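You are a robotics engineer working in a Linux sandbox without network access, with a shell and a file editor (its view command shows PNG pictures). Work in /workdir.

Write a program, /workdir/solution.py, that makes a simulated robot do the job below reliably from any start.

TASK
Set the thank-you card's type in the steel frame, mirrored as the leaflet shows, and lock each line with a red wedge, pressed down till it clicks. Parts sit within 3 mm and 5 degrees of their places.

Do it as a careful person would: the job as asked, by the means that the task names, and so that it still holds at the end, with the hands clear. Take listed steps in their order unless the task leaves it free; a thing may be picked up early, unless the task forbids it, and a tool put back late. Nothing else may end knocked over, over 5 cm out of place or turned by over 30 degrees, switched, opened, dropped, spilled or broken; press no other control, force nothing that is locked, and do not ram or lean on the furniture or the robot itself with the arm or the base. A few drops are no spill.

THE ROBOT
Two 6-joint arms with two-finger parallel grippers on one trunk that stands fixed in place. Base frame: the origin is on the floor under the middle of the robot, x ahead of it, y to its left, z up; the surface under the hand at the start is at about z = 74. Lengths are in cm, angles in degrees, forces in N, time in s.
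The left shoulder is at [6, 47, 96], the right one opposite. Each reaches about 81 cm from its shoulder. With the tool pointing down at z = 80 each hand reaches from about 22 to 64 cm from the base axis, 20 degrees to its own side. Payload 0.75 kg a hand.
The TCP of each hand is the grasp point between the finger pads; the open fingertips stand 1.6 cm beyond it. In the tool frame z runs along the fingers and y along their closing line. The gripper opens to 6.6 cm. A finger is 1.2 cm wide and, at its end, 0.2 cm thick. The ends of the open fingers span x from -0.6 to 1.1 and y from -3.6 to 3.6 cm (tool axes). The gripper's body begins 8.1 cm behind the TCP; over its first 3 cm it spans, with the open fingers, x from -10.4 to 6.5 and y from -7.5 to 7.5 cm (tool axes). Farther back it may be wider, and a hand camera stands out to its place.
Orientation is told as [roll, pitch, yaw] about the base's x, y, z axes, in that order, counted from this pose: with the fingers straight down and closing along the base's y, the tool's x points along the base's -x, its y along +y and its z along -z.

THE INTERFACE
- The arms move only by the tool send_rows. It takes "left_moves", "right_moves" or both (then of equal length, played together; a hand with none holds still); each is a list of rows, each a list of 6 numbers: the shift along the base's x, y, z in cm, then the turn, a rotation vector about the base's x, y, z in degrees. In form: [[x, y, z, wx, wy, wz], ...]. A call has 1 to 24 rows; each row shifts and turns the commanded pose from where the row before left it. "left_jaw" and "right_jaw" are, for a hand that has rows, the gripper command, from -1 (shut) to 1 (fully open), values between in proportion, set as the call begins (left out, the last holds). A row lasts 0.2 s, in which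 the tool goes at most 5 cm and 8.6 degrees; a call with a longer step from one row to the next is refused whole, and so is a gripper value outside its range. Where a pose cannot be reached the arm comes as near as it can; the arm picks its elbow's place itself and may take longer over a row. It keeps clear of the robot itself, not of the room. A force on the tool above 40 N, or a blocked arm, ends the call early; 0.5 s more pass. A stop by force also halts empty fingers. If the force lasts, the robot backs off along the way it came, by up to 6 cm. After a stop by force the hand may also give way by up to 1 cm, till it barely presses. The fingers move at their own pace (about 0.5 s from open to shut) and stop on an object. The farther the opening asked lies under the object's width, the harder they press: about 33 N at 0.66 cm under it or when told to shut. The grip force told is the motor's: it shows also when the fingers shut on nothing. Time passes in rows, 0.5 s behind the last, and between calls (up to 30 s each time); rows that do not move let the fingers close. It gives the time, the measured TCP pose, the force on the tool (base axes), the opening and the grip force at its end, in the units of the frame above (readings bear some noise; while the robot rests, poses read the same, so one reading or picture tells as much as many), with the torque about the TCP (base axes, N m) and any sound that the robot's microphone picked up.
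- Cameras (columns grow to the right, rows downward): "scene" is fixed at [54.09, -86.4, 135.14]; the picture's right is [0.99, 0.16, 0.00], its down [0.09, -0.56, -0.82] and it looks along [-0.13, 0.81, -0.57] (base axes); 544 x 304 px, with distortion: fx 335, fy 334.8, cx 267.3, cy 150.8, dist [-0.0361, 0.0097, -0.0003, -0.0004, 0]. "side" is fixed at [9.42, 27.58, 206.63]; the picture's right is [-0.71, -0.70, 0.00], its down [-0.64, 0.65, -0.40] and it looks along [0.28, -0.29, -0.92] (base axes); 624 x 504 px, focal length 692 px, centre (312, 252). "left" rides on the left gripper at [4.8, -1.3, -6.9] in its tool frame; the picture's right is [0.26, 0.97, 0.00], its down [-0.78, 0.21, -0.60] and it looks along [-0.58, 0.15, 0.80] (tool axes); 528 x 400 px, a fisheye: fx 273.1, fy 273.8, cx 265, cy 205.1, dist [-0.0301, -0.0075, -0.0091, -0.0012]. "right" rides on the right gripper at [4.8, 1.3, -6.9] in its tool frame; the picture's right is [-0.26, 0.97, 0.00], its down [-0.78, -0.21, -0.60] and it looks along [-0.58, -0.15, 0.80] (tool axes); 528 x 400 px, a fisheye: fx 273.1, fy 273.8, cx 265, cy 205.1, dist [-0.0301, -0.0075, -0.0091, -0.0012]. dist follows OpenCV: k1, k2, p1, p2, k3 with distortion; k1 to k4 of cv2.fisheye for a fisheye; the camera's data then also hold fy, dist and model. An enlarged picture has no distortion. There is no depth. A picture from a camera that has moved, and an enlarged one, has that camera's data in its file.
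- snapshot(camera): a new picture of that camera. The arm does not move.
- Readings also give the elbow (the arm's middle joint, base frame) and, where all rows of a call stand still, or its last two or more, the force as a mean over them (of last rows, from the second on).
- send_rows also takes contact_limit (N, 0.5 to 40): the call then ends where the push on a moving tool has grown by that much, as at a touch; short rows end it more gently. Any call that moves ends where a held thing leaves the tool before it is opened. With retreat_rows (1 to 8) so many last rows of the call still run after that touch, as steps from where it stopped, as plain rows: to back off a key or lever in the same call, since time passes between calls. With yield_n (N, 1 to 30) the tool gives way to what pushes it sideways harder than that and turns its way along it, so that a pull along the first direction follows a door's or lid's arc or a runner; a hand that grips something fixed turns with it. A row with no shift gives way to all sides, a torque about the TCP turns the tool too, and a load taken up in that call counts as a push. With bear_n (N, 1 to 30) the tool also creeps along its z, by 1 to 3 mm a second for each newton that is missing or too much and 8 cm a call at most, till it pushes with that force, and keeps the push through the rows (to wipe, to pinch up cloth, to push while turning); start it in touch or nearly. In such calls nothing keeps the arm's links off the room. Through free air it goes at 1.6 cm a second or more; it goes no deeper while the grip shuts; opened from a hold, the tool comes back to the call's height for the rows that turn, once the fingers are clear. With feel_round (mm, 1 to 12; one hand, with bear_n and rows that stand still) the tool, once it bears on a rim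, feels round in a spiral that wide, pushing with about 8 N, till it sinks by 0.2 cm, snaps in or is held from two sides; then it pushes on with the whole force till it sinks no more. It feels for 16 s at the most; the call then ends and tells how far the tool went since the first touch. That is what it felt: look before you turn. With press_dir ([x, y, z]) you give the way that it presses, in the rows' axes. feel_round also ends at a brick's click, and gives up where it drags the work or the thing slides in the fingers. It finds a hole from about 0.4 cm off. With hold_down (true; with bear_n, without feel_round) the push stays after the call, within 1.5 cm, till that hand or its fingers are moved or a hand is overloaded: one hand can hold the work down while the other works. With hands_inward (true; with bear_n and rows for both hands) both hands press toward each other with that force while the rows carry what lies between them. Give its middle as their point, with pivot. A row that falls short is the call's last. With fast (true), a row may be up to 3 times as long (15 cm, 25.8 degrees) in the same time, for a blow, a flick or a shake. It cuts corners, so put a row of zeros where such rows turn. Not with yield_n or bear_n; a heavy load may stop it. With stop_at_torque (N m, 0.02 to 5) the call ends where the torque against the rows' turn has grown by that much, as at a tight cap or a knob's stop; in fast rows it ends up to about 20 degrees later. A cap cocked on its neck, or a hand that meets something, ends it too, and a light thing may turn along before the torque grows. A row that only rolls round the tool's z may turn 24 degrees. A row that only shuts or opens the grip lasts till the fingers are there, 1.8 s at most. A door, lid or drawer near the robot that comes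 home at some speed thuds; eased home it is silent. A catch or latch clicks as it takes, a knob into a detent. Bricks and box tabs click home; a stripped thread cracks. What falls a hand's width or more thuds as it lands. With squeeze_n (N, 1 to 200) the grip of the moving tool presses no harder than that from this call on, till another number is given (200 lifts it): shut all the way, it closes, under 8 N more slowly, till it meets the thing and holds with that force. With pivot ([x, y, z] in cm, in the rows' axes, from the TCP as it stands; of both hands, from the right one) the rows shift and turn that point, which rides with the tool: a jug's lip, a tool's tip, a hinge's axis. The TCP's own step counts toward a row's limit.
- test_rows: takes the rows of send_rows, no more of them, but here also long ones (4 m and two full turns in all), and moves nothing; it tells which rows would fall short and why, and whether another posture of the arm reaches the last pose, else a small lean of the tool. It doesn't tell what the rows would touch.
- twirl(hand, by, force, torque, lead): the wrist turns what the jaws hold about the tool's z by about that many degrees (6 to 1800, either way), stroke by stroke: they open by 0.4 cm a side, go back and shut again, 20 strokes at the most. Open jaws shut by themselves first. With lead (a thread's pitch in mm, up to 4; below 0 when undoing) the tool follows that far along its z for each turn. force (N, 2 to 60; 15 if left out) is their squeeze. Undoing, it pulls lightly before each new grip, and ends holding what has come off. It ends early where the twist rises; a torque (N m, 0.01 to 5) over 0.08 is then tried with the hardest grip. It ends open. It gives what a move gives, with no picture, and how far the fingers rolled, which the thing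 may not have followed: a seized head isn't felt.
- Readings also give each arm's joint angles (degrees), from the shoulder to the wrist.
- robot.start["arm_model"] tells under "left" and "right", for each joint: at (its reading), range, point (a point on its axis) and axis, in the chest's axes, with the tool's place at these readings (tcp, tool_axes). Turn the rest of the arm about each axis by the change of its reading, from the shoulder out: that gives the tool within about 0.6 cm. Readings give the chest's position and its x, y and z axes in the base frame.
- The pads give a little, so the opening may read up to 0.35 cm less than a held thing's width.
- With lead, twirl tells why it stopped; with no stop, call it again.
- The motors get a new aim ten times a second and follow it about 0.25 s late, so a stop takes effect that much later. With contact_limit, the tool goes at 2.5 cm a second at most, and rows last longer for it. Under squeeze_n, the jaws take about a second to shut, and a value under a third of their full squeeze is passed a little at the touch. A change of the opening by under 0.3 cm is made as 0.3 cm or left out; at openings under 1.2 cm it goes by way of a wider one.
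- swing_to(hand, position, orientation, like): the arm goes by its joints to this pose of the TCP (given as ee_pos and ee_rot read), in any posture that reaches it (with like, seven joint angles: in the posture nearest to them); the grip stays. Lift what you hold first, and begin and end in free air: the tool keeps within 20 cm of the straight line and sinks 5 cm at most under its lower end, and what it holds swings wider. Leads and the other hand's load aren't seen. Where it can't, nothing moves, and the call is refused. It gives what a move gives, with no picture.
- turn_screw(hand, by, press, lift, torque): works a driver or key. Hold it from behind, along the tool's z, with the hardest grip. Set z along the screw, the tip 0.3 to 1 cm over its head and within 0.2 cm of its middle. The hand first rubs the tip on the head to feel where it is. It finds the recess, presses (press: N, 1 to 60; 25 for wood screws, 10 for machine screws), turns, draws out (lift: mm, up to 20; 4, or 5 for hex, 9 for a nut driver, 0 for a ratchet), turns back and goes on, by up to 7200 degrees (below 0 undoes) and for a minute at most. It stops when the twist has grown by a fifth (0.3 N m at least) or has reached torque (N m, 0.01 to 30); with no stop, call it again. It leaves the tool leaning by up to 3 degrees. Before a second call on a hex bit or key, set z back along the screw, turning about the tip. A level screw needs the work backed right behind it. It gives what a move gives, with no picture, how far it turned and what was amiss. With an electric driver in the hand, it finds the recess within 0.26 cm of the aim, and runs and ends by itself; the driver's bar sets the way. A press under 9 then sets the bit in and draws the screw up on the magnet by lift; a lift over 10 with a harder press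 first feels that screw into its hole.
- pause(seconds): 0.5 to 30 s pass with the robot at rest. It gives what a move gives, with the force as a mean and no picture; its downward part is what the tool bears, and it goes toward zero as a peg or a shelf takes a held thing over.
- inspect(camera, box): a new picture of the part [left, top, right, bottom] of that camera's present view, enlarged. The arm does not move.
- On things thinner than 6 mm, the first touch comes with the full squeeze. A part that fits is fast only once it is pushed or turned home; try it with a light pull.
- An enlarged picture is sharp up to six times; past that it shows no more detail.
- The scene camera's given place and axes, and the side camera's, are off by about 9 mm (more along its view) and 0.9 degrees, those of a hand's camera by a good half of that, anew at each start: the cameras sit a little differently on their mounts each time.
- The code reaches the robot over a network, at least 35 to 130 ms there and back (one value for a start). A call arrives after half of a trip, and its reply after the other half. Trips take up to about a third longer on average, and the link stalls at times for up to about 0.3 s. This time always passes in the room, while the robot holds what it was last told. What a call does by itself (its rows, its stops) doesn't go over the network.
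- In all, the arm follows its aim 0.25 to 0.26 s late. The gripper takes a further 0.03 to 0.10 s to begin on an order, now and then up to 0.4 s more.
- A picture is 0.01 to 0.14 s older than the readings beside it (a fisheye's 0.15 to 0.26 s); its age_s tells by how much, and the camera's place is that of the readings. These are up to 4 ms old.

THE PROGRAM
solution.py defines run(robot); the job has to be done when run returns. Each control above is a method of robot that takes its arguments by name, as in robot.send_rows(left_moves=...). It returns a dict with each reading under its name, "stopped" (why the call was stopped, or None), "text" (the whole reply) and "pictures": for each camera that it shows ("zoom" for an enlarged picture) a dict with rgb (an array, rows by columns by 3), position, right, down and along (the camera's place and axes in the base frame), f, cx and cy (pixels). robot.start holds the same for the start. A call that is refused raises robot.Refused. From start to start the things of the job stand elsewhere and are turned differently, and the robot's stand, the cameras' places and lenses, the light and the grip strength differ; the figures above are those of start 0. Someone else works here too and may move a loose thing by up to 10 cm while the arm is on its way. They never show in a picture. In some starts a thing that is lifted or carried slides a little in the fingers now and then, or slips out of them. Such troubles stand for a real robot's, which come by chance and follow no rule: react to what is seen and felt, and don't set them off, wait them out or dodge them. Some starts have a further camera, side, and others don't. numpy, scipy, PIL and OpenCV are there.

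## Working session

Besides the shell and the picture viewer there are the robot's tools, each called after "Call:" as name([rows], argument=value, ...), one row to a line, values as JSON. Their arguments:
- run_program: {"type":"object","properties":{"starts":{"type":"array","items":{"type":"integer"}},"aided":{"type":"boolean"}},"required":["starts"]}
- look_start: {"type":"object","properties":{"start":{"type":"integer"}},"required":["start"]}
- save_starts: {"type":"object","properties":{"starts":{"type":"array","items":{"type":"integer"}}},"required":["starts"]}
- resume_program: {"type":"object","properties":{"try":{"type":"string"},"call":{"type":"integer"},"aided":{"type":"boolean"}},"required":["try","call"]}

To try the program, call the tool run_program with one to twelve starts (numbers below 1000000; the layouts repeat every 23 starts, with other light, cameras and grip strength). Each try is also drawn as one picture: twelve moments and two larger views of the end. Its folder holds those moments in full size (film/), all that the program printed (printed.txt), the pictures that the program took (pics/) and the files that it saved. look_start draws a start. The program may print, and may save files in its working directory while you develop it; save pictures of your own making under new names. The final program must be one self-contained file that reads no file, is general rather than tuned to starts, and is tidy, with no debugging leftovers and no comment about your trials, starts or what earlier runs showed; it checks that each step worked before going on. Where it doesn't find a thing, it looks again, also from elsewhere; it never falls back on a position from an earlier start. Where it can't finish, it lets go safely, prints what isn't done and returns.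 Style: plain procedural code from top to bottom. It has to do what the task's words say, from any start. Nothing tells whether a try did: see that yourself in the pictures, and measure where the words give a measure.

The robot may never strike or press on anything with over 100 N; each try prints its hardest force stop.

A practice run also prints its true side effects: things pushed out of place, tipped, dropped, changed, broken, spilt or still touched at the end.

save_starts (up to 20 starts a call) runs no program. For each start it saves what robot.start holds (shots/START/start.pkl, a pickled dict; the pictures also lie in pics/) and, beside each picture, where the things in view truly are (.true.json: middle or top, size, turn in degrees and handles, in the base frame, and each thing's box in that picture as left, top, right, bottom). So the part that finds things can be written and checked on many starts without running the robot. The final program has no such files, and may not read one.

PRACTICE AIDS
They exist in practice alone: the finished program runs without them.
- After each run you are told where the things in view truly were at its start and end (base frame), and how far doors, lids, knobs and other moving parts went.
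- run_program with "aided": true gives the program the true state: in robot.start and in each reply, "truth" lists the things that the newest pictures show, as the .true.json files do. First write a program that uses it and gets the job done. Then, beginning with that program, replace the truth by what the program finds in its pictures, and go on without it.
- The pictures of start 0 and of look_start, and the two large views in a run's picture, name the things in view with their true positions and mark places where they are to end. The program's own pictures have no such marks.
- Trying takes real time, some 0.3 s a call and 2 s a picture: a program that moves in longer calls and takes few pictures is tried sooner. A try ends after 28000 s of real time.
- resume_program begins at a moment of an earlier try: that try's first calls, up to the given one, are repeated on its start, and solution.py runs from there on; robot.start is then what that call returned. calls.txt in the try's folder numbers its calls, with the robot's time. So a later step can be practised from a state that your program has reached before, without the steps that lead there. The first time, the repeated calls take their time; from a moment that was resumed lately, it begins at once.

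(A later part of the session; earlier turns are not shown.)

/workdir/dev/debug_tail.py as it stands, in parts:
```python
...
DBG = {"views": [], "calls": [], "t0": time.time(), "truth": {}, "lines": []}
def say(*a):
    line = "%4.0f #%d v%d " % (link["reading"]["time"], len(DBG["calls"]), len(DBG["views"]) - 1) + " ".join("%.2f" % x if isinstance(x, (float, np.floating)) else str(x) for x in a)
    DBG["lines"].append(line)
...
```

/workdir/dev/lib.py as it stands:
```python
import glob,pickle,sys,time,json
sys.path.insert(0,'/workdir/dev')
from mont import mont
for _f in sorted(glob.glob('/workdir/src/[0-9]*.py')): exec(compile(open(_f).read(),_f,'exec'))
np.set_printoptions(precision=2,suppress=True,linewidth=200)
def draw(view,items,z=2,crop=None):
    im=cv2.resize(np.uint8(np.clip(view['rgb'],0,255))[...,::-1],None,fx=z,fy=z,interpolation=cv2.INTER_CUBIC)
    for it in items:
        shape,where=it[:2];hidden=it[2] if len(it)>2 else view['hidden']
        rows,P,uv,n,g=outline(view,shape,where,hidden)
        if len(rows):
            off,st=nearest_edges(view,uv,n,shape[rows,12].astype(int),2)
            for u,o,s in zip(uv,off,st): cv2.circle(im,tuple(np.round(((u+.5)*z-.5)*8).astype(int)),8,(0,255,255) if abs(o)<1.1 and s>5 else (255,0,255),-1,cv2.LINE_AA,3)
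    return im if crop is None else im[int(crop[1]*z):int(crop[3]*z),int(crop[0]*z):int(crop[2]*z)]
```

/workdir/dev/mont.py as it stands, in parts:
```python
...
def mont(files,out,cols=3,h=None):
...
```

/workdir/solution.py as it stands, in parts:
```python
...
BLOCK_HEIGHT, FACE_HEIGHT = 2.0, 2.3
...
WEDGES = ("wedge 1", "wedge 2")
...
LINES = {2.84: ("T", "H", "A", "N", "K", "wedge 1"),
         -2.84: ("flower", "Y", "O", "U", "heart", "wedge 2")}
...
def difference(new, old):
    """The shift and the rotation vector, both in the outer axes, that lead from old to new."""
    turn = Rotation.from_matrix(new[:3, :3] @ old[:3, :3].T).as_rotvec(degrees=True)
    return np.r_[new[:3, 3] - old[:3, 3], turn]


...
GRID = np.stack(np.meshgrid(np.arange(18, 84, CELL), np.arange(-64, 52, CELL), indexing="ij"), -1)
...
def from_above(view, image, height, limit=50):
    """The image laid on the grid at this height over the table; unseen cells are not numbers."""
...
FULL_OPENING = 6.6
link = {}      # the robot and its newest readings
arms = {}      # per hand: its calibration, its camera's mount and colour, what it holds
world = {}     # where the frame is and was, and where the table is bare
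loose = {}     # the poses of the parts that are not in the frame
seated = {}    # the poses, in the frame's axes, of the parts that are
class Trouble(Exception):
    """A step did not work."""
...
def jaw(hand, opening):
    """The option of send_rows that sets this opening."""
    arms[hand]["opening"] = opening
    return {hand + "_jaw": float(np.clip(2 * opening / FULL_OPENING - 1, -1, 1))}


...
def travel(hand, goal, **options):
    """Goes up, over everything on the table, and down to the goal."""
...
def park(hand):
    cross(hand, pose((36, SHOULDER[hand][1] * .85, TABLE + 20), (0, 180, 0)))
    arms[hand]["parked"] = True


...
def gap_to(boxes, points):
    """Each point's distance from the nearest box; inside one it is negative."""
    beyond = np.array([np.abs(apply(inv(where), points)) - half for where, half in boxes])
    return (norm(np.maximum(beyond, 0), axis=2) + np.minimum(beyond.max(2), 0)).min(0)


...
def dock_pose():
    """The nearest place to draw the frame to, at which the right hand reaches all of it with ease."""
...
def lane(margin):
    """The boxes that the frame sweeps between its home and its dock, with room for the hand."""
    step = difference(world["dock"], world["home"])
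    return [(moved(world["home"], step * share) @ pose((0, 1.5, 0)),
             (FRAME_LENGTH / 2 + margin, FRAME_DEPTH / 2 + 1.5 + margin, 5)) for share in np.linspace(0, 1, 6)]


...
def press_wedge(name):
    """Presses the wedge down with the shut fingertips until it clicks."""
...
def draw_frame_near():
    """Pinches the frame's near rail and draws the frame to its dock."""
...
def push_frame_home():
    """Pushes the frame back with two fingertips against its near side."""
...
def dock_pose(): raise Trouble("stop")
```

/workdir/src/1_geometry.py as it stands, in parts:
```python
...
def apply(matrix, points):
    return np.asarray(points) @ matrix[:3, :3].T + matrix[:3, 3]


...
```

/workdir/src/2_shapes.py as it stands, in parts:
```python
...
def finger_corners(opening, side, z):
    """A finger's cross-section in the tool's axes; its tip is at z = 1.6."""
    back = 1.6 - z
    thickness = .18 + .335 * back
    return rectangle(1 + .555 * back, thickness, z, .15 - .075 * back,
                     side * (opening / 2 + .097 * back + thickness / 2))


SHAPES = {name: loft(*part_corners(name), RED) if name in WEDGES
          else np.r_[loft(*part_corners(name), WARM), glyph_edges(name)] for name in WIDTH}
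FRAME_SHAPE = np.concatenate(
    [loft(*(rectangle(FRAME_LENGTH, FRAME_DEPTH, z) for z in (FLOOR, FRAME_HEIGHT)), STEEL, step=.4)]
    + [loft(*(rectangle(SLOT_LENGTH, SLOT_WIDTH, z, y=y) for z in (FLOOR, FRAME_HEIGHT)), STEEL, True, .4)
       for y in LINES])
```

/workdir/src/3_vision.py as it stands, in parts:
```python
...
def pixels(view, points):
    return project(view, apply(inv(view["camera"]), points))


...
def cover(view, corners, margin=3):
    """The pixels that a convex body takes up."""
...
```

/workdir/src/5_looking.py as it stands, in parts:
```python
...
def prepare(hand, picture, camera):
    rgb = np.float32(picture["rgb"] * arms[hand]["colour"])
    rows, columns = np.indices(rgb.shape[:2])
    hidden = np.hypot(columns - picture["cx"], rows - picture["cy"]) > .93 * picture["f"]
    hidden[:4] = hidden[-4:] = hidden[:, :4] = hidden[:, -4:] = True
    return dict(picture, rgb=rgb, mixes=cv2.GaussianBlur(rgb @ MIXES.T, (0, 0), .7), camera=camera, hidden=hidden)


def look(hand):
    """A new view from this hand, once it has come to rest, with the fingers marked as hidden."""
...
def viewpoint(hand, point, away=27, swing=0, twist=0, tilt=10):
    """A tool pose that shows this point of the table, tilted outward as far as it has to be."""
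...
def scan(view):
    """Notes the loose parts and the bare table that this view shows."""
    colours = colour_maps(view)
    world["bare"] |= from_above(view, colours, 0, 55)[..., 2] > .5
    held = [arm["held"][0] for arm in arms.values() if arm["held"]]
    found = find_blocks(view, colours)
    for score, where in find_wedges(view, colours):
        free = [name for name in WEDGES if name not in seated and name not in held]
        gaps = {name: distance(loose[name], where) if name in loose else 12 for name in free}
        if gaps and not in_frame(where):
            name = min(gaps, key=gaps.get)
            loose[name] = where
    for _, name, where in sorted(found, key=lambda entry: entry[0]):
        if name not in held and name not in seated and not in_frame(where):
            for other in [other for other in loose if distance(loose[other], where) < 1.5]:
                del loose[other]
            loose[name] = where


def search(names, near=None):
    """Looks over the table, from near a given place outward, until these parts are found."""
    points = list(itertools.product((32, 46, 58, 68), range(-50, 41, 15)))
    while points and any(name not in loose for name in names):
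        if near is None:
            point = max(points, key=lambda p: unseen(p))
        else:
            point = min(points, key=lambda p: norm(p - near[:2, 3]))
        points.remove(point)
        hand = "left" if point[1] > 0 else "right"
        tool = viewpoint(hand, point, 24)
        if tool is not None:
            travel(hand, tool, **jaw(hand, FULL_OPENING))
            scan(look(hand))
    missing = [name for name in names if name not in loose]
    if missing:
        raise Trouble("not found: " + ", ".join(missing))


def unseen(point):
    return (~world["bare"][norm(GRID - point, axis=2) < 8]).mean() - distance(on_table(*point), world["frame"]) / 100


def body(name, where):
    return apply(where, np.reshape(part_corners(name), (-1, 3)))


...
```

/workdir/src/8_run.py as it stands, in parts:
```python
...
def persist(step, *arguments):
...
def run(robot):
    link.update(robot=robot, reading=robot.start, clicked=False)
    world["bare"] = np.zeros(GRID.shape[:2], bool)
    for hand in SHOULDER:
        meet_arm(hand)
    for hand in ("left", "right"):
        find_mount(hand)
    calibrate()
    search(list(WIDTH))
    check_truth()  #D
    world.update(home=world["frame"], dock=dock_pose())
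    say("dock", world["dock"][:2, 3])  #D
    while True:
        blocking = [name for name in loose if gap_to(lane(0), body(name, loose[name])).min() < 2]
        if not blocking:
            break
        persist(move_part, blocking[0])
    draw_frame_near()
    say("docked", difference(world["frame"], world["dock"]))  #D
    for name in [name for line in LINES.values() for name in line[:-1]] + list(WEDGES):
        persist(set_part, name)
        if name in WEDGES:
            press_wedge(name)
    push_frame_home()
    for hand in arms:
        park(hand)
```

```bash
cd /workdir && python3 - <<'E'
import re
p='src/5_looking.py';s=open(p).read()
s=s.replace('''    world["bare"] |= from_above(view, colours, 0, 55)[..., 2] > .5
''','''    world["bare"] |= from_above(view, colours, 0, 55)[..., 2] > .5
    world["seen"] |= ~np.isnan(from_above(view, colours, FACE_HEIGHT, 42)[..., 0])
''')
old=s[s.index('def search('):s.index('def body(')]
new='''def search(names, near=None):
    """Looks over the table, from near a given place outward, until these parts are found."""
    near = world["frame"] if near is None else near
    points = list(itertools.product((32, 44, 55, 66), range(-50, 41, 11)))
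    world["seen"][:] = False

    def hand_for(point):
        return "left" if point[1] > 0 else "right"

    def promise(point):
        unseen = 1 - world["seen"][norm(GRID - point, axis=2) < 9].mean()
        return unseen - norm(point - near[:2, 3]) / 45 - .3 * arms[hand_for(point)]["parked"]

    while points and any(name not in loose for name in names):
        point = max(points, key=promise)
        points.remove(point)
        tool = viewpoint(hand_for(point), point, 26)
        if tool is not None:
            travel(hand_for(point), tool, **jaw(hand_for(point), FULL_OPENING))
            scan(look(hand_for(point)))
    missing = [name for name in names if name not in loose]
    if missing:
        raise Trouble("not found: " + ", ".join(missing))


'''
s=s.replace(old,new);open(p,'w').write(s)
p='src/8_run.py';s=open(p).read()
s=s.replace('''    world["bare"] = np.zeros(GRID.shape[:2], bool)
''','''    world.update(bare=np.zeros(GRID.shape[:2], bool), seen=np.zeros(GRID.shape[:2], bool))
''')
old=s[s.index('    world.update(home='):]
new='''    world.update(home=world["frame"], dock=dock_pose())
    say("dock", world["dock"][:2, 3])  #D
    work()


def work():
    while not world.get("docked"):
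        checkpoint()  #D
        blocking = [name for name in loose if gap_to(lane(0), body(name, loose[name])).min() < 2]
        if blocking:
            persist(move_part, blocking[0])
        else:
            draw_frame_near()
            say("docked", difference(world["frame"], world["dock"]))  #D
            world["docked"] = True
    for name in [name for line in LINES.values() for name in line[:-1]] + list(WEDGES):
        checkpoint()  #D
        if name not in seated:
            persist(set_part, name)
        checkpoint()  #D
        if name in WEDGES:
            press_wedge(name)
    checkpoint()  #D
    push_frame_home()
    for hand in arms:
        park(hand)
'''
s=s.replace(old,new);open(p,'w').write(s)
E
cat >> dev/debug_tail.py <<'E'
def checkpoint():
    import zlib
    n = DBG.get("offset", 0) + len(DBG["calls"])
    if n != DBG.get("last_cp"):
        DBG["last_cp"] = n
        open("state_%d.z" % n, "wb").write(zlib.compress(pickle.dumps((arms, world, loose, seated, {k: v for k, v in link["reading"].items() if k not in ("pictures", "arm_model")}))))
        say("checkpoint", n)
E
cat > dev/build.py <<'E'
import glob,sys,base64,os
s=''.join(open(f).read() for f in sorted(glob.glob('/workdir/src/[0-9]*.py')))
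if 'final' in sys.argv: s=''.join(l for l in s.splitlines(True) if not l.rstrip().endswith('#D'))
else:
    s+=open('/workdir/dev/debug_tail.py').read()
    for extra in sys.argv[1:]:
        if extra.endswith('.z'):
            n=int(os.path.basename(extra)[6:-2])
            s+='''
def _run(robot):
    import zlib, base64
    a, w, l, s, r = pickle.loads(zlib.decompress(base64.b64decode(%r)))
    arms.update(a); world.update(w); loose.update(l); seated.update(s); DBG["offset"] = %d
    link.update(robot=robot, reading=r, clicked=False)
    work()
'''%(base64.b64encode(open(extra,'rb').read()).decode(),n)
        else: s+='\n'+open(extra).read()
compile(s,'solution','exec');open('/workdir/solution.py','w').write(s);print(len(s.splitlines()),'lines')
E
sed -i 's/link\["reading"\]\["time"\], len(DBG\["calls"\]), len/link["reading"]["time"], DBG.get("offset", 0) + len(DBG["calls"]), len/' dev/debug_tail.py
python3 dev/build.py; head -12 runs/010_start0/calls.txt
```

```text
1317 lines
1 4.2 s send_rows
2 5.3 s pause
3 5.4 s snapshot
4 8.6 s send_rows
5 9.7 s pause
6 9.8 s snapshot
7 12.2 s send_rows
8 15.3 s send_rows
9 16.5 s pause
10 16.5 s snapshot
11 18.2 s send_rows
12 19.4 s pause
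```

Call:
run_program(starts=[0], aided=true)

```text
start 0: the program ran to its end; ended at 586 s after 363 calls; force stops 0; side effects: none; picture: runs/011_start0/film.png
truly, at the start (base frame, cm): letter t block middle [56.2, -23.8, 75.2], turned -81.0 degrees; letter h block middle [46.5, 13.0, 75.2], turned 88.0 degrees; letter a block middle [55.3, -41.0, 75.2], turned -93.0 degrees; letter n block middle [44.5, 22.9, 75.2], turned 6.0 degrees; letter k block middle [62.1, -24.4, 75.2], turned -93.0 degrees; flower block middle [54.9, 14.1, 75.2], turned -161.0 degrees; letter y block middle [37.9, -5.0, 75.2], turned 125.0 degrees; letter o block middle [35.9, -33.5, 75.2], turned -69.0 degrees; letter u block middle [52.1, 6.1, 75.2], turned -94.0 degrees; heart block middle [44.2, -43.1, 75.2], turned -130.0 degrees; locking wedge middle [40.3, -16.5, 75.4], turned -75.0 degrees; locking wedge middle [65.1, 4.8, 75.4], turned 8.0 degrees; printing frame middle [54.5, -10.0, 74.8], turned -90.0 degrees; letter l block middle [56.5, -34.0, 75.2], turned -85.0 degrees; letter e block middle [56.5, 21.5, 75.2], turned 82.0 degrees
truly, at the end (base frame, cm): letter t block middle [50.0, -20.9, 75.8], turned -91.0 degrees; letter h block middle [50.0, -18.1, 75.8], turned -91.0 degrees; letter a block middle [50.0, -15.0, 75.8], turned -91.0 degrees; letter n block middle [50.1, -12.0, 75.8], turned -90.0 degrees; letter k block middle [50.1, -9.1, 75.8], turned -90.0 degrees; flower block middle [54.9, 14.1, 75.2], turned -161.0 degrees; letter y block middle [35.0, -8.1, 75.2], turned -90.0 degrees; letter o block middle [35.9, -33.5, 75.2], turned -69.0 degrees; letter u block middle [52.1, 6.1, 75.2], turned -94.0 degrees;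 heart block middle [44.2, -43.1, 75.2], turned -130.0 degrees; locking wedge middle [35.0, -14.0, 75.4], turned 90.0 degrees; locking wedge middle [65.1, 4.8, 75.4], turned 8.0 degrees; letter e block middle [56.5, 21.5, 75.2], turned 82.0 degrees; letter l block middle [56.5, -34.0, 75.2], turned -85.0 degrees; paper pad middle [59.0, 44.0, 74.6], turned -95.0 degrees; printing frame middle [48.7, -13.8, 74.8], turned -91.0 degrees
, line 1260, in work
    persist(set_part, name)
    ~~~~~~~^^^^^^^^^^^^^^^^
  File "solution.py", line 1219, in persist
    return step(*arguments)
  File "solution.py", line 1228, in set_part
    fetch(name)
    ~~~~~^^^^^^
  File "solution.py", line 1063, in fetch
    move_part(name)
    ~~~~~~~~~^^^^^^
  File "solution.py", line 1050, in move_part
    take(hand, name, loose[name], grip, opening)
    ~~~~^^^^^^^^^^^^^^^^^^^^^^^^^^^^^^^^^^^^^^^^
  File "solution.py", line 986, in take
    raise Trouble(f"{name} was not where it had been")
<run_path>.Trouble: flower was not where it had been

calls 363 views 64 real 383 sim 585.9 troubles 4
```

```bash
cd /workdir && sed -n '19,400p' runs/011_start0/log.txt | cut -c1-170
```

```text
 156 #87 v26   part wedge 1 [ 40.71 -16.15  73.87] 105.46 
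 156 #87 v26   part wedge 2 [65.22  5.07 74.01] 6.19 
 156 #87 v26   part flower [54.73 14.51 74.26] 19.68 (array([-0.17,  0.41]), -161.0)
 156 #87 v26   part E [56.44 22.09 73.76] 82.72 (array([-0.06,  0.59]), 82.0)
 156 #87 v26   part U [52.2   6.41 74.13] -92.63 (array([0.1 , 0.31]), -94.0)
 156 #87 v26   part O [ 36.46 -33.37  73.86] 111.73 (array([0.56, 0.13]), -69.0)
 156 #87 v26   part Y [38.01 -4.53 73.95] 126.20 (array([0.11, 0.47]), 125.0)
 156 #87 v26   part heart [ 44.39 -42.78  73.84] -129.21 (array([0.19, 0.32]), -130.0)
 156 #87 v26   part A [ 55.6  -40.82  74.  ] -92.04 (array([0.3 , 0.18]), -93.0)
 156 #87 v26   part L [ 56.73 -33.76  73.94] -84.27 (array([0.23, 0.24]), -85.0)
 156 #87 v26   part K [ 62.2  -23.96  73.98] -91.37 (array([0.1 , 0.44]), -93.0)
 156 #87 v26   part T [ 56.24 -23.51  74.07] -80.76 (array([0.04, 0.29]), -81.0)
 156 #87 v26   part N [44.47 23.65 74.07] 7.29 (array([-0.03,  0.75]), 6.0)
 156 #87 v26   part H [46.63 13.58 74.08] 89.90 (array([0.13, 0.58]), 88.0)
 156 #87 v26 dock [ 46.96 -13.13]
 156 #87 v26 checkpoint 87
 156 #87 v26 plan wedge 1 0.40 right grip 0.00 0.00 to [ 35. -14.] -89.14
 165 #91 v27 take wedge 1 0.75 [-0.42  0.01  0.13 -0.01  0.01  0.57]
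 168 #94 v27 at grip [-0.09 -0.07 -0.03 -0.11  0.13 -0.14]
 170 #95 v27 shut 3.44 5.10
 179 #99 v28 held wedge 1 0.71 [-0.05 -0.01  0.01 -0.47 -0.03 -0.1 ]
 182 #101 v28 put [-0.02  0.05 -0.01  0.25 -0.04  0.06]
 186 #104 v28 checkpoint 104
 186 #104 v28 plan Y 0.43 right grip 0.00 0.00 to [35. -8.] -89.14
 196 #108 v29 take Y 0.82 [-0.22 -0.16  0.2   0.01  0.01  0.14]
 199 #111 v29 at grip [ 0.06 -0.09  0.03 -0.15 -0.17  0.04]
 201 #112 v29 shut 3.48 5.10
 211 #116 v30 held Y 0.65 [-0.01 -0.01 -0.07 -0.14  0.04  0.13]
 214 #118 v30 put [ 0.    0.07  0.18  0.03 -0.26  0.2 ]
 218 #121 v30 checkpoint 121
 218 #121 v30 plan K 0.96 right grip 90.00 15.00 to [ 35. -20.] -89.14
 224 #124 v31 take K 0.82 [ 0.05 -0.02  0.12 -0.   -0.01 -0.24]
 229 #128 v31 at grip [ 0.05 -0.01  0.18  0.32  0.2  -0.15]
 231 #129 v31 shut 2.68 4.30
 236 #132 v32 held K 0.71 [ 0.04 -0.02 -0.05  0.47 -0.22  0.37]
 239 #134 v32 put [ 0.1  -0.01  0.15  0.18 -0.25  0.01]
 242 #137 v32 checkpoint 137
 242 #137 v32 plan T 0.50 right grip 0.00 0.00 to [ 47. -28.] -89.14
 247 #140 v33 take T 0.84 [ 0.08  0.02  0.06 -0.01  0.   -0.26]
 252 #144 v33 at grip [ 0.2   0.08 -0.04  0.14 -0.47  0.3 ]
 253 #145 v33 shut 3.48 5.10
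 258 #148 v34 held T 0.76 [ 0.   -0.    0.   -0.23  0.15 -0.08]
 261 #150 v34 put [-0.04  0.    0.07 -0.05  0.09  0.14]
 265 #153 v34 checkpoint 153
 268 #156 v35 frame 0.72 [-0.02 -0.06 -0.08  0.   -0.08  0.4 ]
 272 #159 v35 rail 1.57
 275 #160 v35 shove [-0.56  0.1   0.   -0.    0.    0.  ] [15.1, 8.6, -7.9]
 284 #166 v36 frame 0.85 [ 0.02 -0.11  0.04 -0.06  0.03 -0.93]
 284 #166 v36 docked [ 0.26 -0.41  0.    0.    0.   -0.93]
 284 #166 v36 checkpoint 166
 293 #170 v37 take T 0.97 [-0.19  0.1   0.02 -0.01 -0.02  0.96]
 295 #172 v37 at grip [ 0.1  -0.01  0.16  0.35 -0.34 -0.03]
 297 #173 v37 shut 3.48 5.00
 301 #176 v38 held T 0.85 [ 0.03  0.    0.   -0.29  0.09  0.17]
 301 #176 v38 frame 0.80 [-0.06 -0.02  0.01  0.    0.14  0.08]
 307 #182 v38    ready [-0.69  0.22  1.43  4.85 -0.01  0.13] [-3.4, -0.6, -4.7]
 308 #183 v38    down [-0.67  0.55  0.8   5.38 -0.03  0.02] [-9.8, -3.3, 2.8]
 310 #184 v38    wall [-0.7  -0.04  0.81  5.48  0.03 -0.16] [11.3, 3.4, -5.7]
 312 #185 v38    floor [-0.66 -0.03 -0.06  0.52 -0.02 -0.3 ] [-11.1, -3.9, 5.2]
 313 #186 v38    slid [-0.02  0.01  0.05  0.09  0.    0.06] [11.2, 4.7, -5.7]
 315 #189 v39 held T 0.83 [ 0.01  0.   -0.01 -0.16  0.06 -0.04]
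 315 #189 v39 frame 0.78 [-0.03  0.04 -0.   -0.02  0.13  0.12]
 315 #189 v39 IN T [-0.01  0.03  0.08  0.41  0.21 -0.16]
 319 #192 v39 checkpoint 192
 319 #192 v39 plan H 0.54 left grip 0.00 0.00 to [35. -2.] -89.87
 330 #196 v40 take H 0.78 [-0.27 -0.2   0.15  0.01 -0.01 -1.2 ]
 335 #201 v40 at grip [ 0.14  0.    0.08  0.06 -0.05 -0.1 ]
 336 #202 v40 shut 3.48 5.10
 345 #206 v41 held H 0.67 [-0.06  0.01  0.02  0.08  0.19 -0.23]
 348 #208 v41 put [ 0.07  0.05  0.11 -0.04 -0.33 -0.02]
 361 #215 v42 take H 0.92 [0.04 0.15 0.25 0.   0.   0.43]
 366 #219 v42 at grip [ 0.04 -0.1  -0.14 -0.21 -0.01 -0.2 ]
 367 #220 v42 shut 3.48 5.00
 372 #223 v43 held H 0.78 [ 0.01 -0.03  0.02  0.29  0.47 -0.05]
 372 #223 v43 frame 0.78 [ 0.05 -0.03 -0.   -0.06  0.14 -0.09]
 372 #223 v43 before T 0.61 [-0.05  0.03 -0.01  0.   -0.01  0.03]
 373 #224 v43    ready [-0.74  0.22  1.38  4.69 -0.14 -0.12] [1.7, 0.2, 4.0]
 374 #225 v43    down [-0.74  0.35  0.78  5.19 -0.15  0.19] [2.9, -0.3, 3.1]
 376 #226 v43    wall [-0.76 -0.08  0.74  5.3  -0.19  0.1 ] [11.8, 4.1, -5.4]
 378 #227 v43    floor [-0.78  0.    0.13  0.25  0.03  0.13] [-11.0, -3.7, 6.8]
 380 #228 v43    slid [-0.18 -0.03  0.14  0.09  0.21  0.21] [10.2, 5.1, -5.2]
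 382 #231 v44 held H 0.80 [ 0.02 -0.01  0.    0.2   0.5   0.09]
 382 #231 v44 frame 0.78 [-0.04 -0.03 -0.03 -0.02  0.15 -0.02]
 382 #231 v44 IN H [-0.18  0.01  0.18 -0.11  0.68  0.04]
 386 #234 v44 checkpoint 234
 389 #237 v45 take A 0.91 [-0.1   0.14  0.09 -0.   -0.01 -0.02]
 394 #241 v45 at grip [-0.08  0.04 -0.09 -0.01  0.19 -0.2 ]
 395 #242 v45 shut 3.48 5.00
 400 #245 v46 held A 0.79 [-0.01 -0.01  0.07 -0.38  0.05  0.23]
 400 #245 v46 frame 0.81 [ 0.11  0.05  0.02 -0.06  0.09  0.15]
 400 #245 v46 before H 0.52 [-0.2  -0.    0.01  0.   -0.01 -0.1 ]
 406 #250 v46    ready [-0.89  0.43  1.52  5.29 -0.02 -0.23] [-3.3, -2.5, -2.0]
 407 #251 v46    down [-1.13  0.33  0.94  5.37  0.03 -0.12] [-5.6, -3.5, 3.5]
 409 #252 v46    wall [-1.06 -0.15  0.88  5.15  0.24  0.02] [12.4, 5.7, -5.3]
 411 #253 v46    floor [-1.09 -0.03  0.08  0.44  0.08  0.19] [-11.5, -6.2, 5.7]
 412 #254 v46    slid [-0.3  -0.06  0.23  0.08  0.32  0.25] [12.0, 6.6, -5.4]
 414 #257 v47 held A 0.80 [ 0.01  0.01 -0.   -0.19  0.22 -0.05]
 414 #257 v47 frame 0.78 [-0.05 -0.01 -0.01 -0.06  0.13 -0.21]
 414 #257 v47 IN A [-0.38  0.05  0.3   0.49  0.56  0.34]
 418 #260 v47 checkpoint 260
 418 #260 v47 plan N 0.54 left grip 0.00 0.00 to [35. -2.] -90.03
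 427 #264 v48 take N 0.74 [-0.17 -0.38  0.15 -0.   -0.   -0.16]
 430 #267 v48 at grip [ 0.05 -0.18  0.03 -0.09 -0.25  0.06]
 432 #268 v48 shut 3.48 5.10
 440 #272 v49 held N 0.60 [-0.09  0.02 -0.11 -0.2   0.37  0.02]
 443 #274 v49 put [ 0.14 -0.15  0.08 -0.17 -0.2  -0.03]
 456 #281 v50 take N 0.86 [-0.07 -0.31  0.28  0.    0.01  0.02]
 459 #283 v50 at grip [-0.11  0.01  0.09  0.09  0.22  0.12]
 460 #284 v50 shut 3.48 5.00
 464 #287 v51 held N 0.71 [ 0.05 -0.03 -0.01  0.03  0.06  0.43]
 464 #287 v51 frame 0.79 [ 0.06 -0.01  0.05  0.03  0.11  0.21]
 464 #287 v51 before A 0.70 [-0.39 -0.01 -0.01  0.01 -0.01 -0.03]
 467 #289 v51    ready [-1.16  0.25  1.34  5.18 -0.12  0.25] [7.6, 5.2, -3.8]
 468 #290 v51    down [-0.84  0.27  0.67  4.74 -0.14 -0.37] [-5.7, -2.1, 2.3]
 470 #291 v51    wall [-0.96 -0.16  0.82  4.98  0.12 -0.25] [11.9, 6.0, -4.8]
 472 #292 v51    floor [-1.08 -0.08 -0.   -0.24  0.03 -0.35] [-11.3, -6.5, 3.2]
 473 #293 v51    slid [-0.17 -0.03  0.11 -0.24  0.21 -0.43] [11.6, 7.5, -6.1]
 475 #296 v52 held N 0.68 [ 0.03  0.   -0.02  0.18  0.4   0.03]
 475 #296 v52 frame 0.80 [-0.03  0.01  0.01 -0.05  0.07  0.05]
 475 #296 v52 IN N [-0.12 -0.08  0.13 -0.74  0.78 -0.49]
 479 #299 v52 checkpoint 299
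 483 #302 v53 take K 0.92 [-0.14  0.01  0.19 -0.01  0.    0.17]
 487 #305 v53 at grip [ 0.07 -0.03  0.1  -0.07 -0.41 -0.24]
 488 #306 v53 shut 3.48 5.00
 493 #309 v54 held K 0.73 [ 0.02 -0.01 -0.04  0.23 -0.45 -0.05]
 493 #309 v54 frame 0.62 [ 0.13  0.11  0.19 -0.03  0.08 -0.17]
 493 #309 v54 before N 0.49 [-0.16 -0.03 -0.    0.01 -0.   -0.28]
 497 #312 v54    ready [-0.73  0.32  1.53  5.06 -0.11 -0.16] [-0.5, 0.6, 3.1]
 498 #313 v54    down [-0.81  0.26  0.78  5.1   0.02  0.26] [1.3, -0.5, 3.8]
 500 #314 v54    wall [-0.82 -0.11  0.56  4.91  0.04  0.3 ] [12.7, 7.3, -4.4]
 502 #315 v54    floor [-0.72 -0.13 -0.16 -0.22 -0.01  0.09] [-12.2, -5.8, 3.0]
 503 #316 v54    slid [-0.04 -0.05 -0.09 -0.21 -0.05  0.47] [12.7, 8.9, -5.9]
 505 #319 v55 held K 0.67 [-0.   -0.01 -0.    0.2  -0.28  0.09]
 505 #319 v55 frame 0.76 [-0.08 -0.12  0.03  0.01  0.13  0.1 ]
 505 #319 v55 IN K [-0.1  -0.05  0.06 -0.49 -0.28  0.44]
 509 #322 v55 checkpoint 322
 509 #322 v55 plan flower 0.83 left grip 90.00 0.00 to [35. -2.] -89.84
 520 #326 v56 take flower 0.63 [-0.03  0.04 -0.08  0.02  0.01 -0.2 ]
 528 #330 v57 TROUBLE set_part ('flower',) flower was not where it had been
 532 #333 v57 plan flower 0.95 left grip 90.00 0.00 to [35. -2.] -89.84
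 540 #337 v58 take flower 0.63 [-0.16  0.04  0.15  0.02  0.01 -0.37]
 548 #341 v59 TROUBLE set_part ('flower',) flower was not where it had been
 551 #344 v59 plan flower 0.93 left grip 90.00 0.00 to [35. -2.] -89.84
 559 #348 v60 take flower 0.65 [-0.13  0.04  0.14  0.02  0.02 -0.66]
 567 #352 v61 TROUBLE set_part ('flower',) flower was not where it had been
 570 #355 v61 plan flower 0.90 left grip 90.00 0.00 to [35. -2.] -89.84
 578 #359 v62 take flower 0.62 [-0.12  0.03  0.06  0.02  0.01 -1.  ]
 586 #363 v63 TROUBLE set_part ('flower',) flower was not where it had been
Traceback (most recent call last):
  File "solution.py", line 1305, in run
    try: _run(Spy(robot))
         ~~~~^^^^^^^^^^^^
  File "solution.py", line 1244, in run
    work()
    ~~~~^^
  File "solution.py", line 1260, in work
    persist(set_part, name)
    ~~~~~~~^^^^^^^^^^^^^^^^
  File "solution.py", line 1219, in persist
    return step(*arguments)
  File "solution.py", line 1228, in set_part
    fetch(name)
    ~~~~~^^^^^^
  File "solution.py", line 1063, in fetch
    move_part(name)
    ~~~~~~~~~^^^^^^
  File "solution.py", line 1050, in move_part
    take(hand, name, loose[name], grip, opening)
    ~~~~^^^^^^^^^^^^^^^^^^^^^^^^^^^^^^^^^^^^^^^^
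  File "solution.py", line 986, in take
    raise Trouble(f"{name} was not where it had been")
<run_path>.Trouble: flower was not where it had been
```

View /workdir/runs/011_start0/film.png

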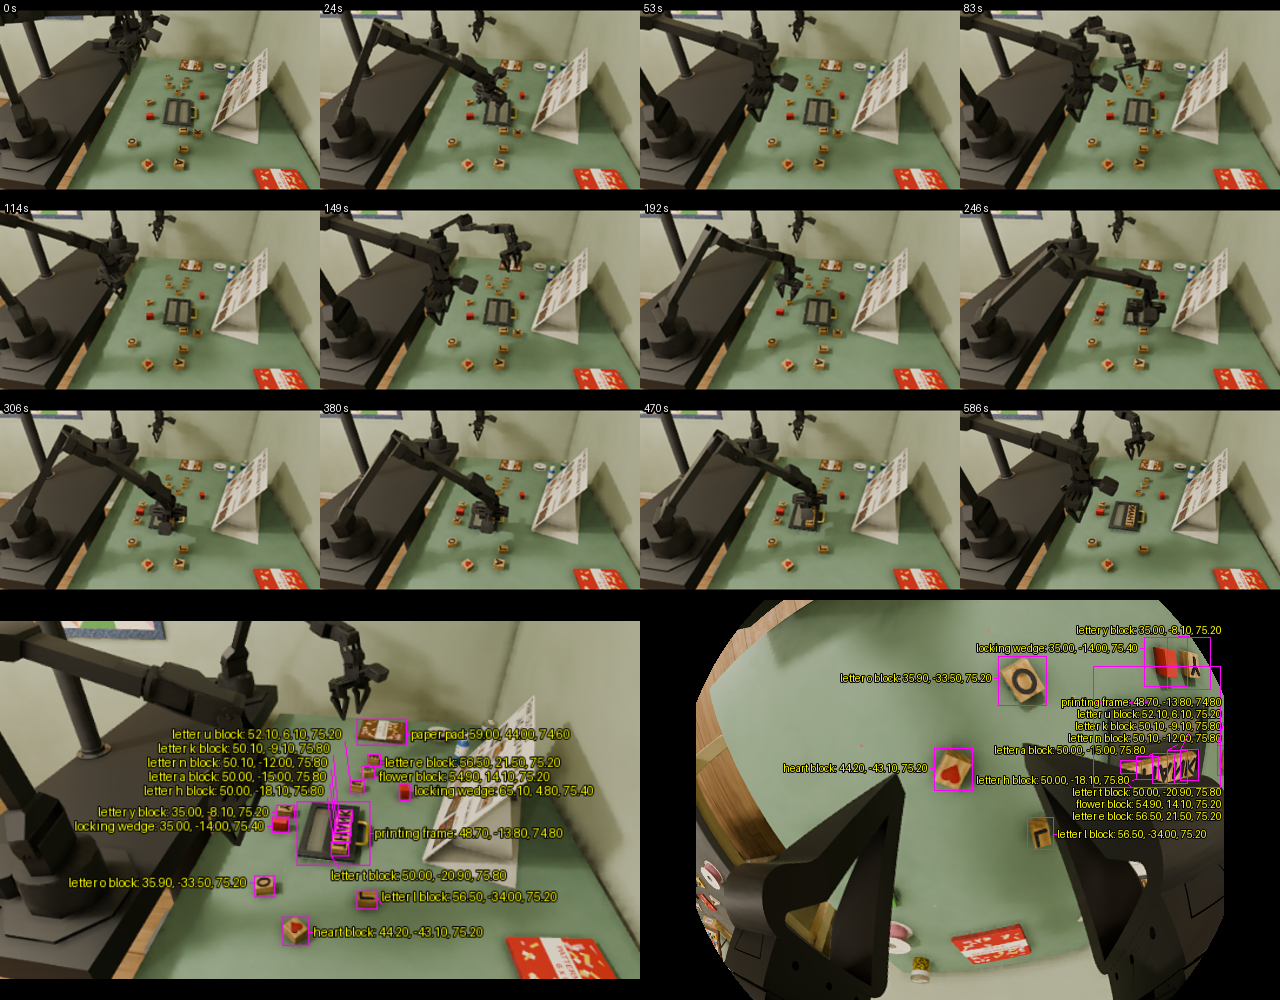

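```bash
cd /workdir && cat >> dev/lib.py <<'E'
def load(run):
    run=glob.glob('/workdir/runs/%s*'%run)[0]
    return pickle.load(open(run+'/log.pkl','rb'))
def getview(d):
    hand=d['hand'];arms.setdefault(hand,{})['colour']=d['colour']
    pic=dict(d,rgb=cv2.imdecode(d['png'],1))
    v=prepare(hand,pic,d['camera']);v['rim']=v['hidden'].copy()
    for side in (-1,1):
        c=dict(v,camera=d['mount']);v['hidden']|=cover(c,[finger_corners(d['opening'],side,z) for z in (1.6,-5.5)])
    return v
def overlay(d,z=3,pad=25,only=None):
    v=getview(d);items=[];pts=[]
    for name,where,share,hid in d['fits']:
        if only and name not in only: continue
        sh=FRAME_SHAPE if name=='frame' else SHAPES[name]
        items.append((sh,where,np.unpackbits(hid).reshape(v['hidden'].shape)>0));pts.append(pixels(v,apply(where,sh[:,:3])))
    crop=None
    if pts:
        p=np.concatenate(pts);crop=np.r_[np.maximum(p.min(0)-pad,0),p.max(0)+pad]
    return draw(v,items,z,crop)
E
cat > /tmp/a.py <<'E'
exec(open('/workdir/dev/lib.py').read())
L=load('011_start0')
mont([overlay(L['views'][i],4) for i in (56,27,28,30,49,48,53,40)],'dev/m.png',4,400)
for t in L['views'][55]['truth']: print(t['name'],t['centre'],t['size'],t['yaw'])
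E
python3 /tmp/a.py; cat dev/mont.py
```

```text
letter t block [50.0, -20.9, 75.8] [2.6, 3.6, 2.3] -91.0
letter h block [50.0, -18.1, 75.8] [3.0, 3.6, 2.3] -91.0
letter a block [50.0, -15.0, 75.8] [3.1, 3.6, 2.3] -91.0
letter n block [50.1, -12.0, 75.8] [2.9, 3.6, 2.3] -90.0
letter k block [50.1, -9.1, 75.9] [2.8, 3.6, 2.3] -90.0
flower block [54.9, 14.1, 75.2] [3.0, 3.6, 2.3] -161.0
letter y block [35.0, -8.1, 75.2] [2.8, 3.6, 2.3] -90.0
letter o block [35.9, -33.5, 75.2] [3.0, 3.6, 2.3] -69.0
letter u block [52.1, 6.1, 75.2] [2.7, 3.6, 2.3] -94.0
heart block [44.2, -43.1, 75.2] [3.0, 3.6, 2.3] -130.0
locking wedge [35.0, -14.0, 75.4] [2.2, 3.6, 2.8] 90.0
locking wedge [65.1, 4.8, 75.4] [2.2, 3.6, 2.8] 8.0
printing frame [48.7, -13.8, 74.8] [20.0, 15.6, 1.6] -91.0
letter l block [56.5, -34.0, 75.2] [2.4, 3.6, 2.3] -85.0
paper pad [59.0, 44.0, 74.6] [15.3, 15.3, 1.2] -95.0
letter e block [56.5, 21.5, 75.2] [2.5, 3.6, 2.3] 82.0
import sys,cv2,numpy as np
def mont(files,out,cols=3,h=None):
    ims=[cv2.imread(f) if isinstance(f,str) else f for f in files]
    if h: ims=[cv2.resize(i,(int(i.shape[1]*h/i.shape[0]),h),interpolation=cv2.INTER_AREA if h<i.shape[0] else cv2.INTER_CUBIC) for i in ims]
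    H=max(i.shape[0] for i in ims);W=max(i.shape[1] for i in ims)
    cols=min(cols,len(ims))
    rows=(len(ims)+cols-1)//cols
    o=np.zeros((H*rows,W*cols,3),np.uint8)
    for k,i in enumerate(ims):
        y,x=k//cols*H,k%cols*W
        o[y:y+i.shape[0],x:x+i.shape[1]]=i
        if isinstance(files[k],str): cv2.putText(o,files[k].split('/')[-1][:-4],(x+3,y+14),0,.45,(0,255,255),1)
    cv2.imwrite(out,o)
if __name__=='__main__':
    mont(sys.argv[3:],'/workdir/dev/m.png',int(sys.argv[1]),int(sys.argv[2]))
```

View /workdir/dev/m.png

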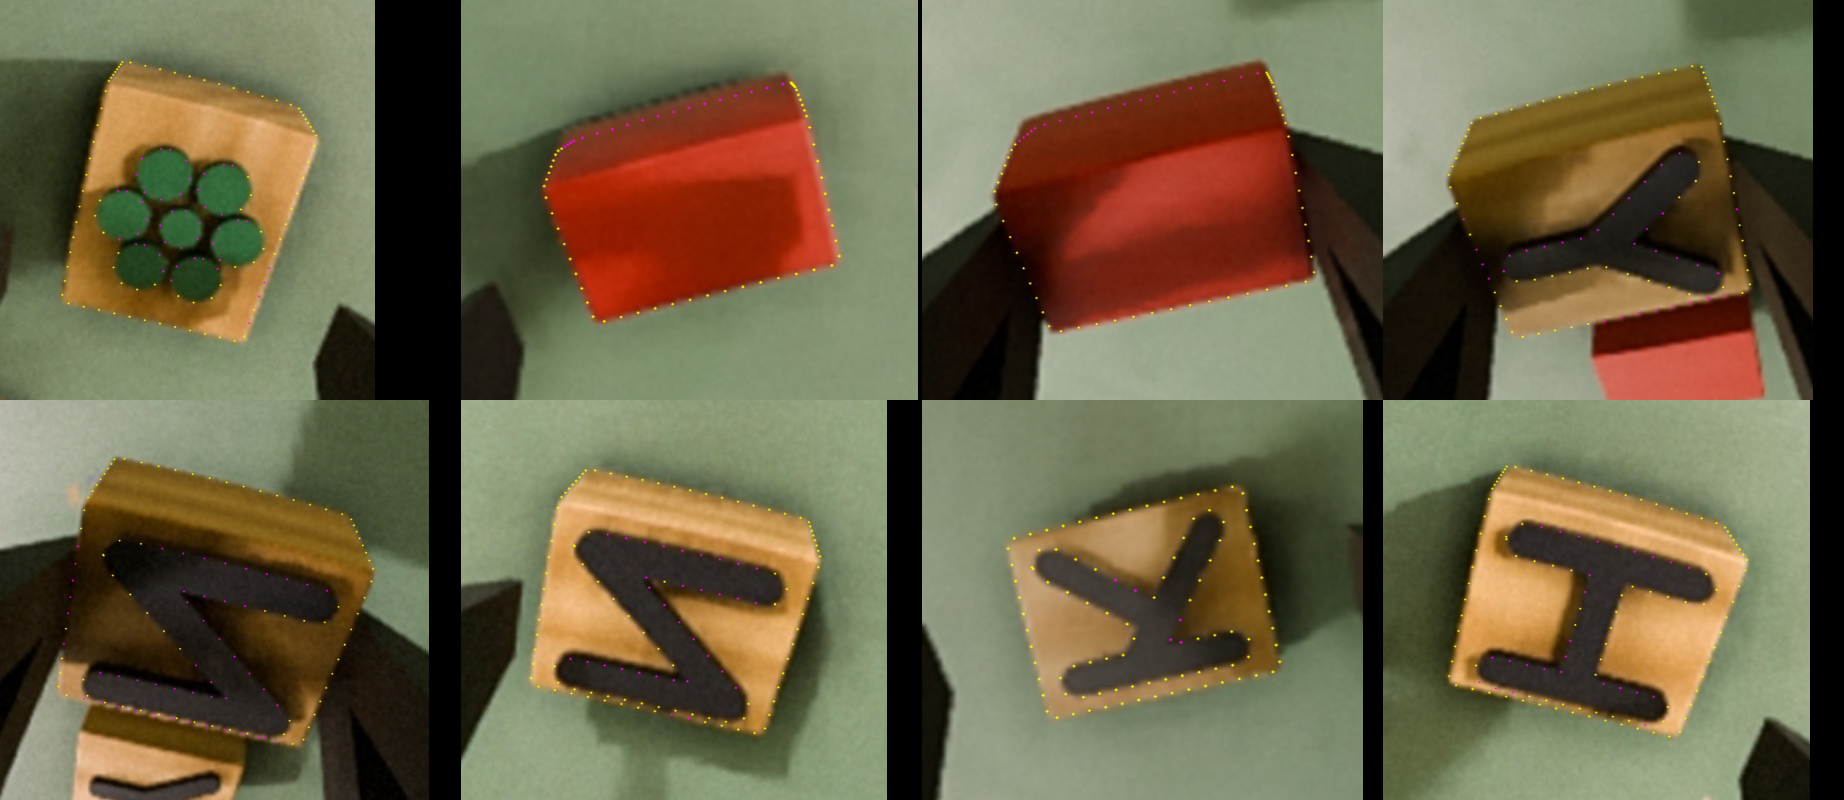

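```bash
cd /workdir && cat > /tmp/a.py <<'E'
exec(open('/workdir/dev/lib.py').read())
L=load('011_start0')
ims=[]
for i,d in enumerate(L['views']):
    v=getview(d)
    for n in WEDGES:
        if n not in d['loose']: continue
        w=d['loose'][n];c=apply(inv(w),v['camera'][:3,3]);p=pixels(v,apply(w,(0,0,1.4)))
        if 40<p[0]<490 and 40<p[1]<360 and not v['hidden'][int(p[1]),int(p[0])] and norm(c)<26 and abs(c[1])>5:
            r=int(900/norm(c));u,vv=int(p[0]),int(p[1])
            im=np.uint8(np.clip(v['rgb']*1.2,0,255))[max(vv-r,0):vv+r,max(u-r,0):u+r,::-1]
            im=cv2.resize(im,(300,300),interpolation=cv2.INTER_CUBIC);cv2.putText(im,'%d %s'%(i,np.round(c)),(3,14),0,.45,(0,255,255),1);ims.append(im)
print(len(ims));mont(ims[:18],'dev/m.png',6)
E
python3 /tmp/a.py
```

```text
8
```

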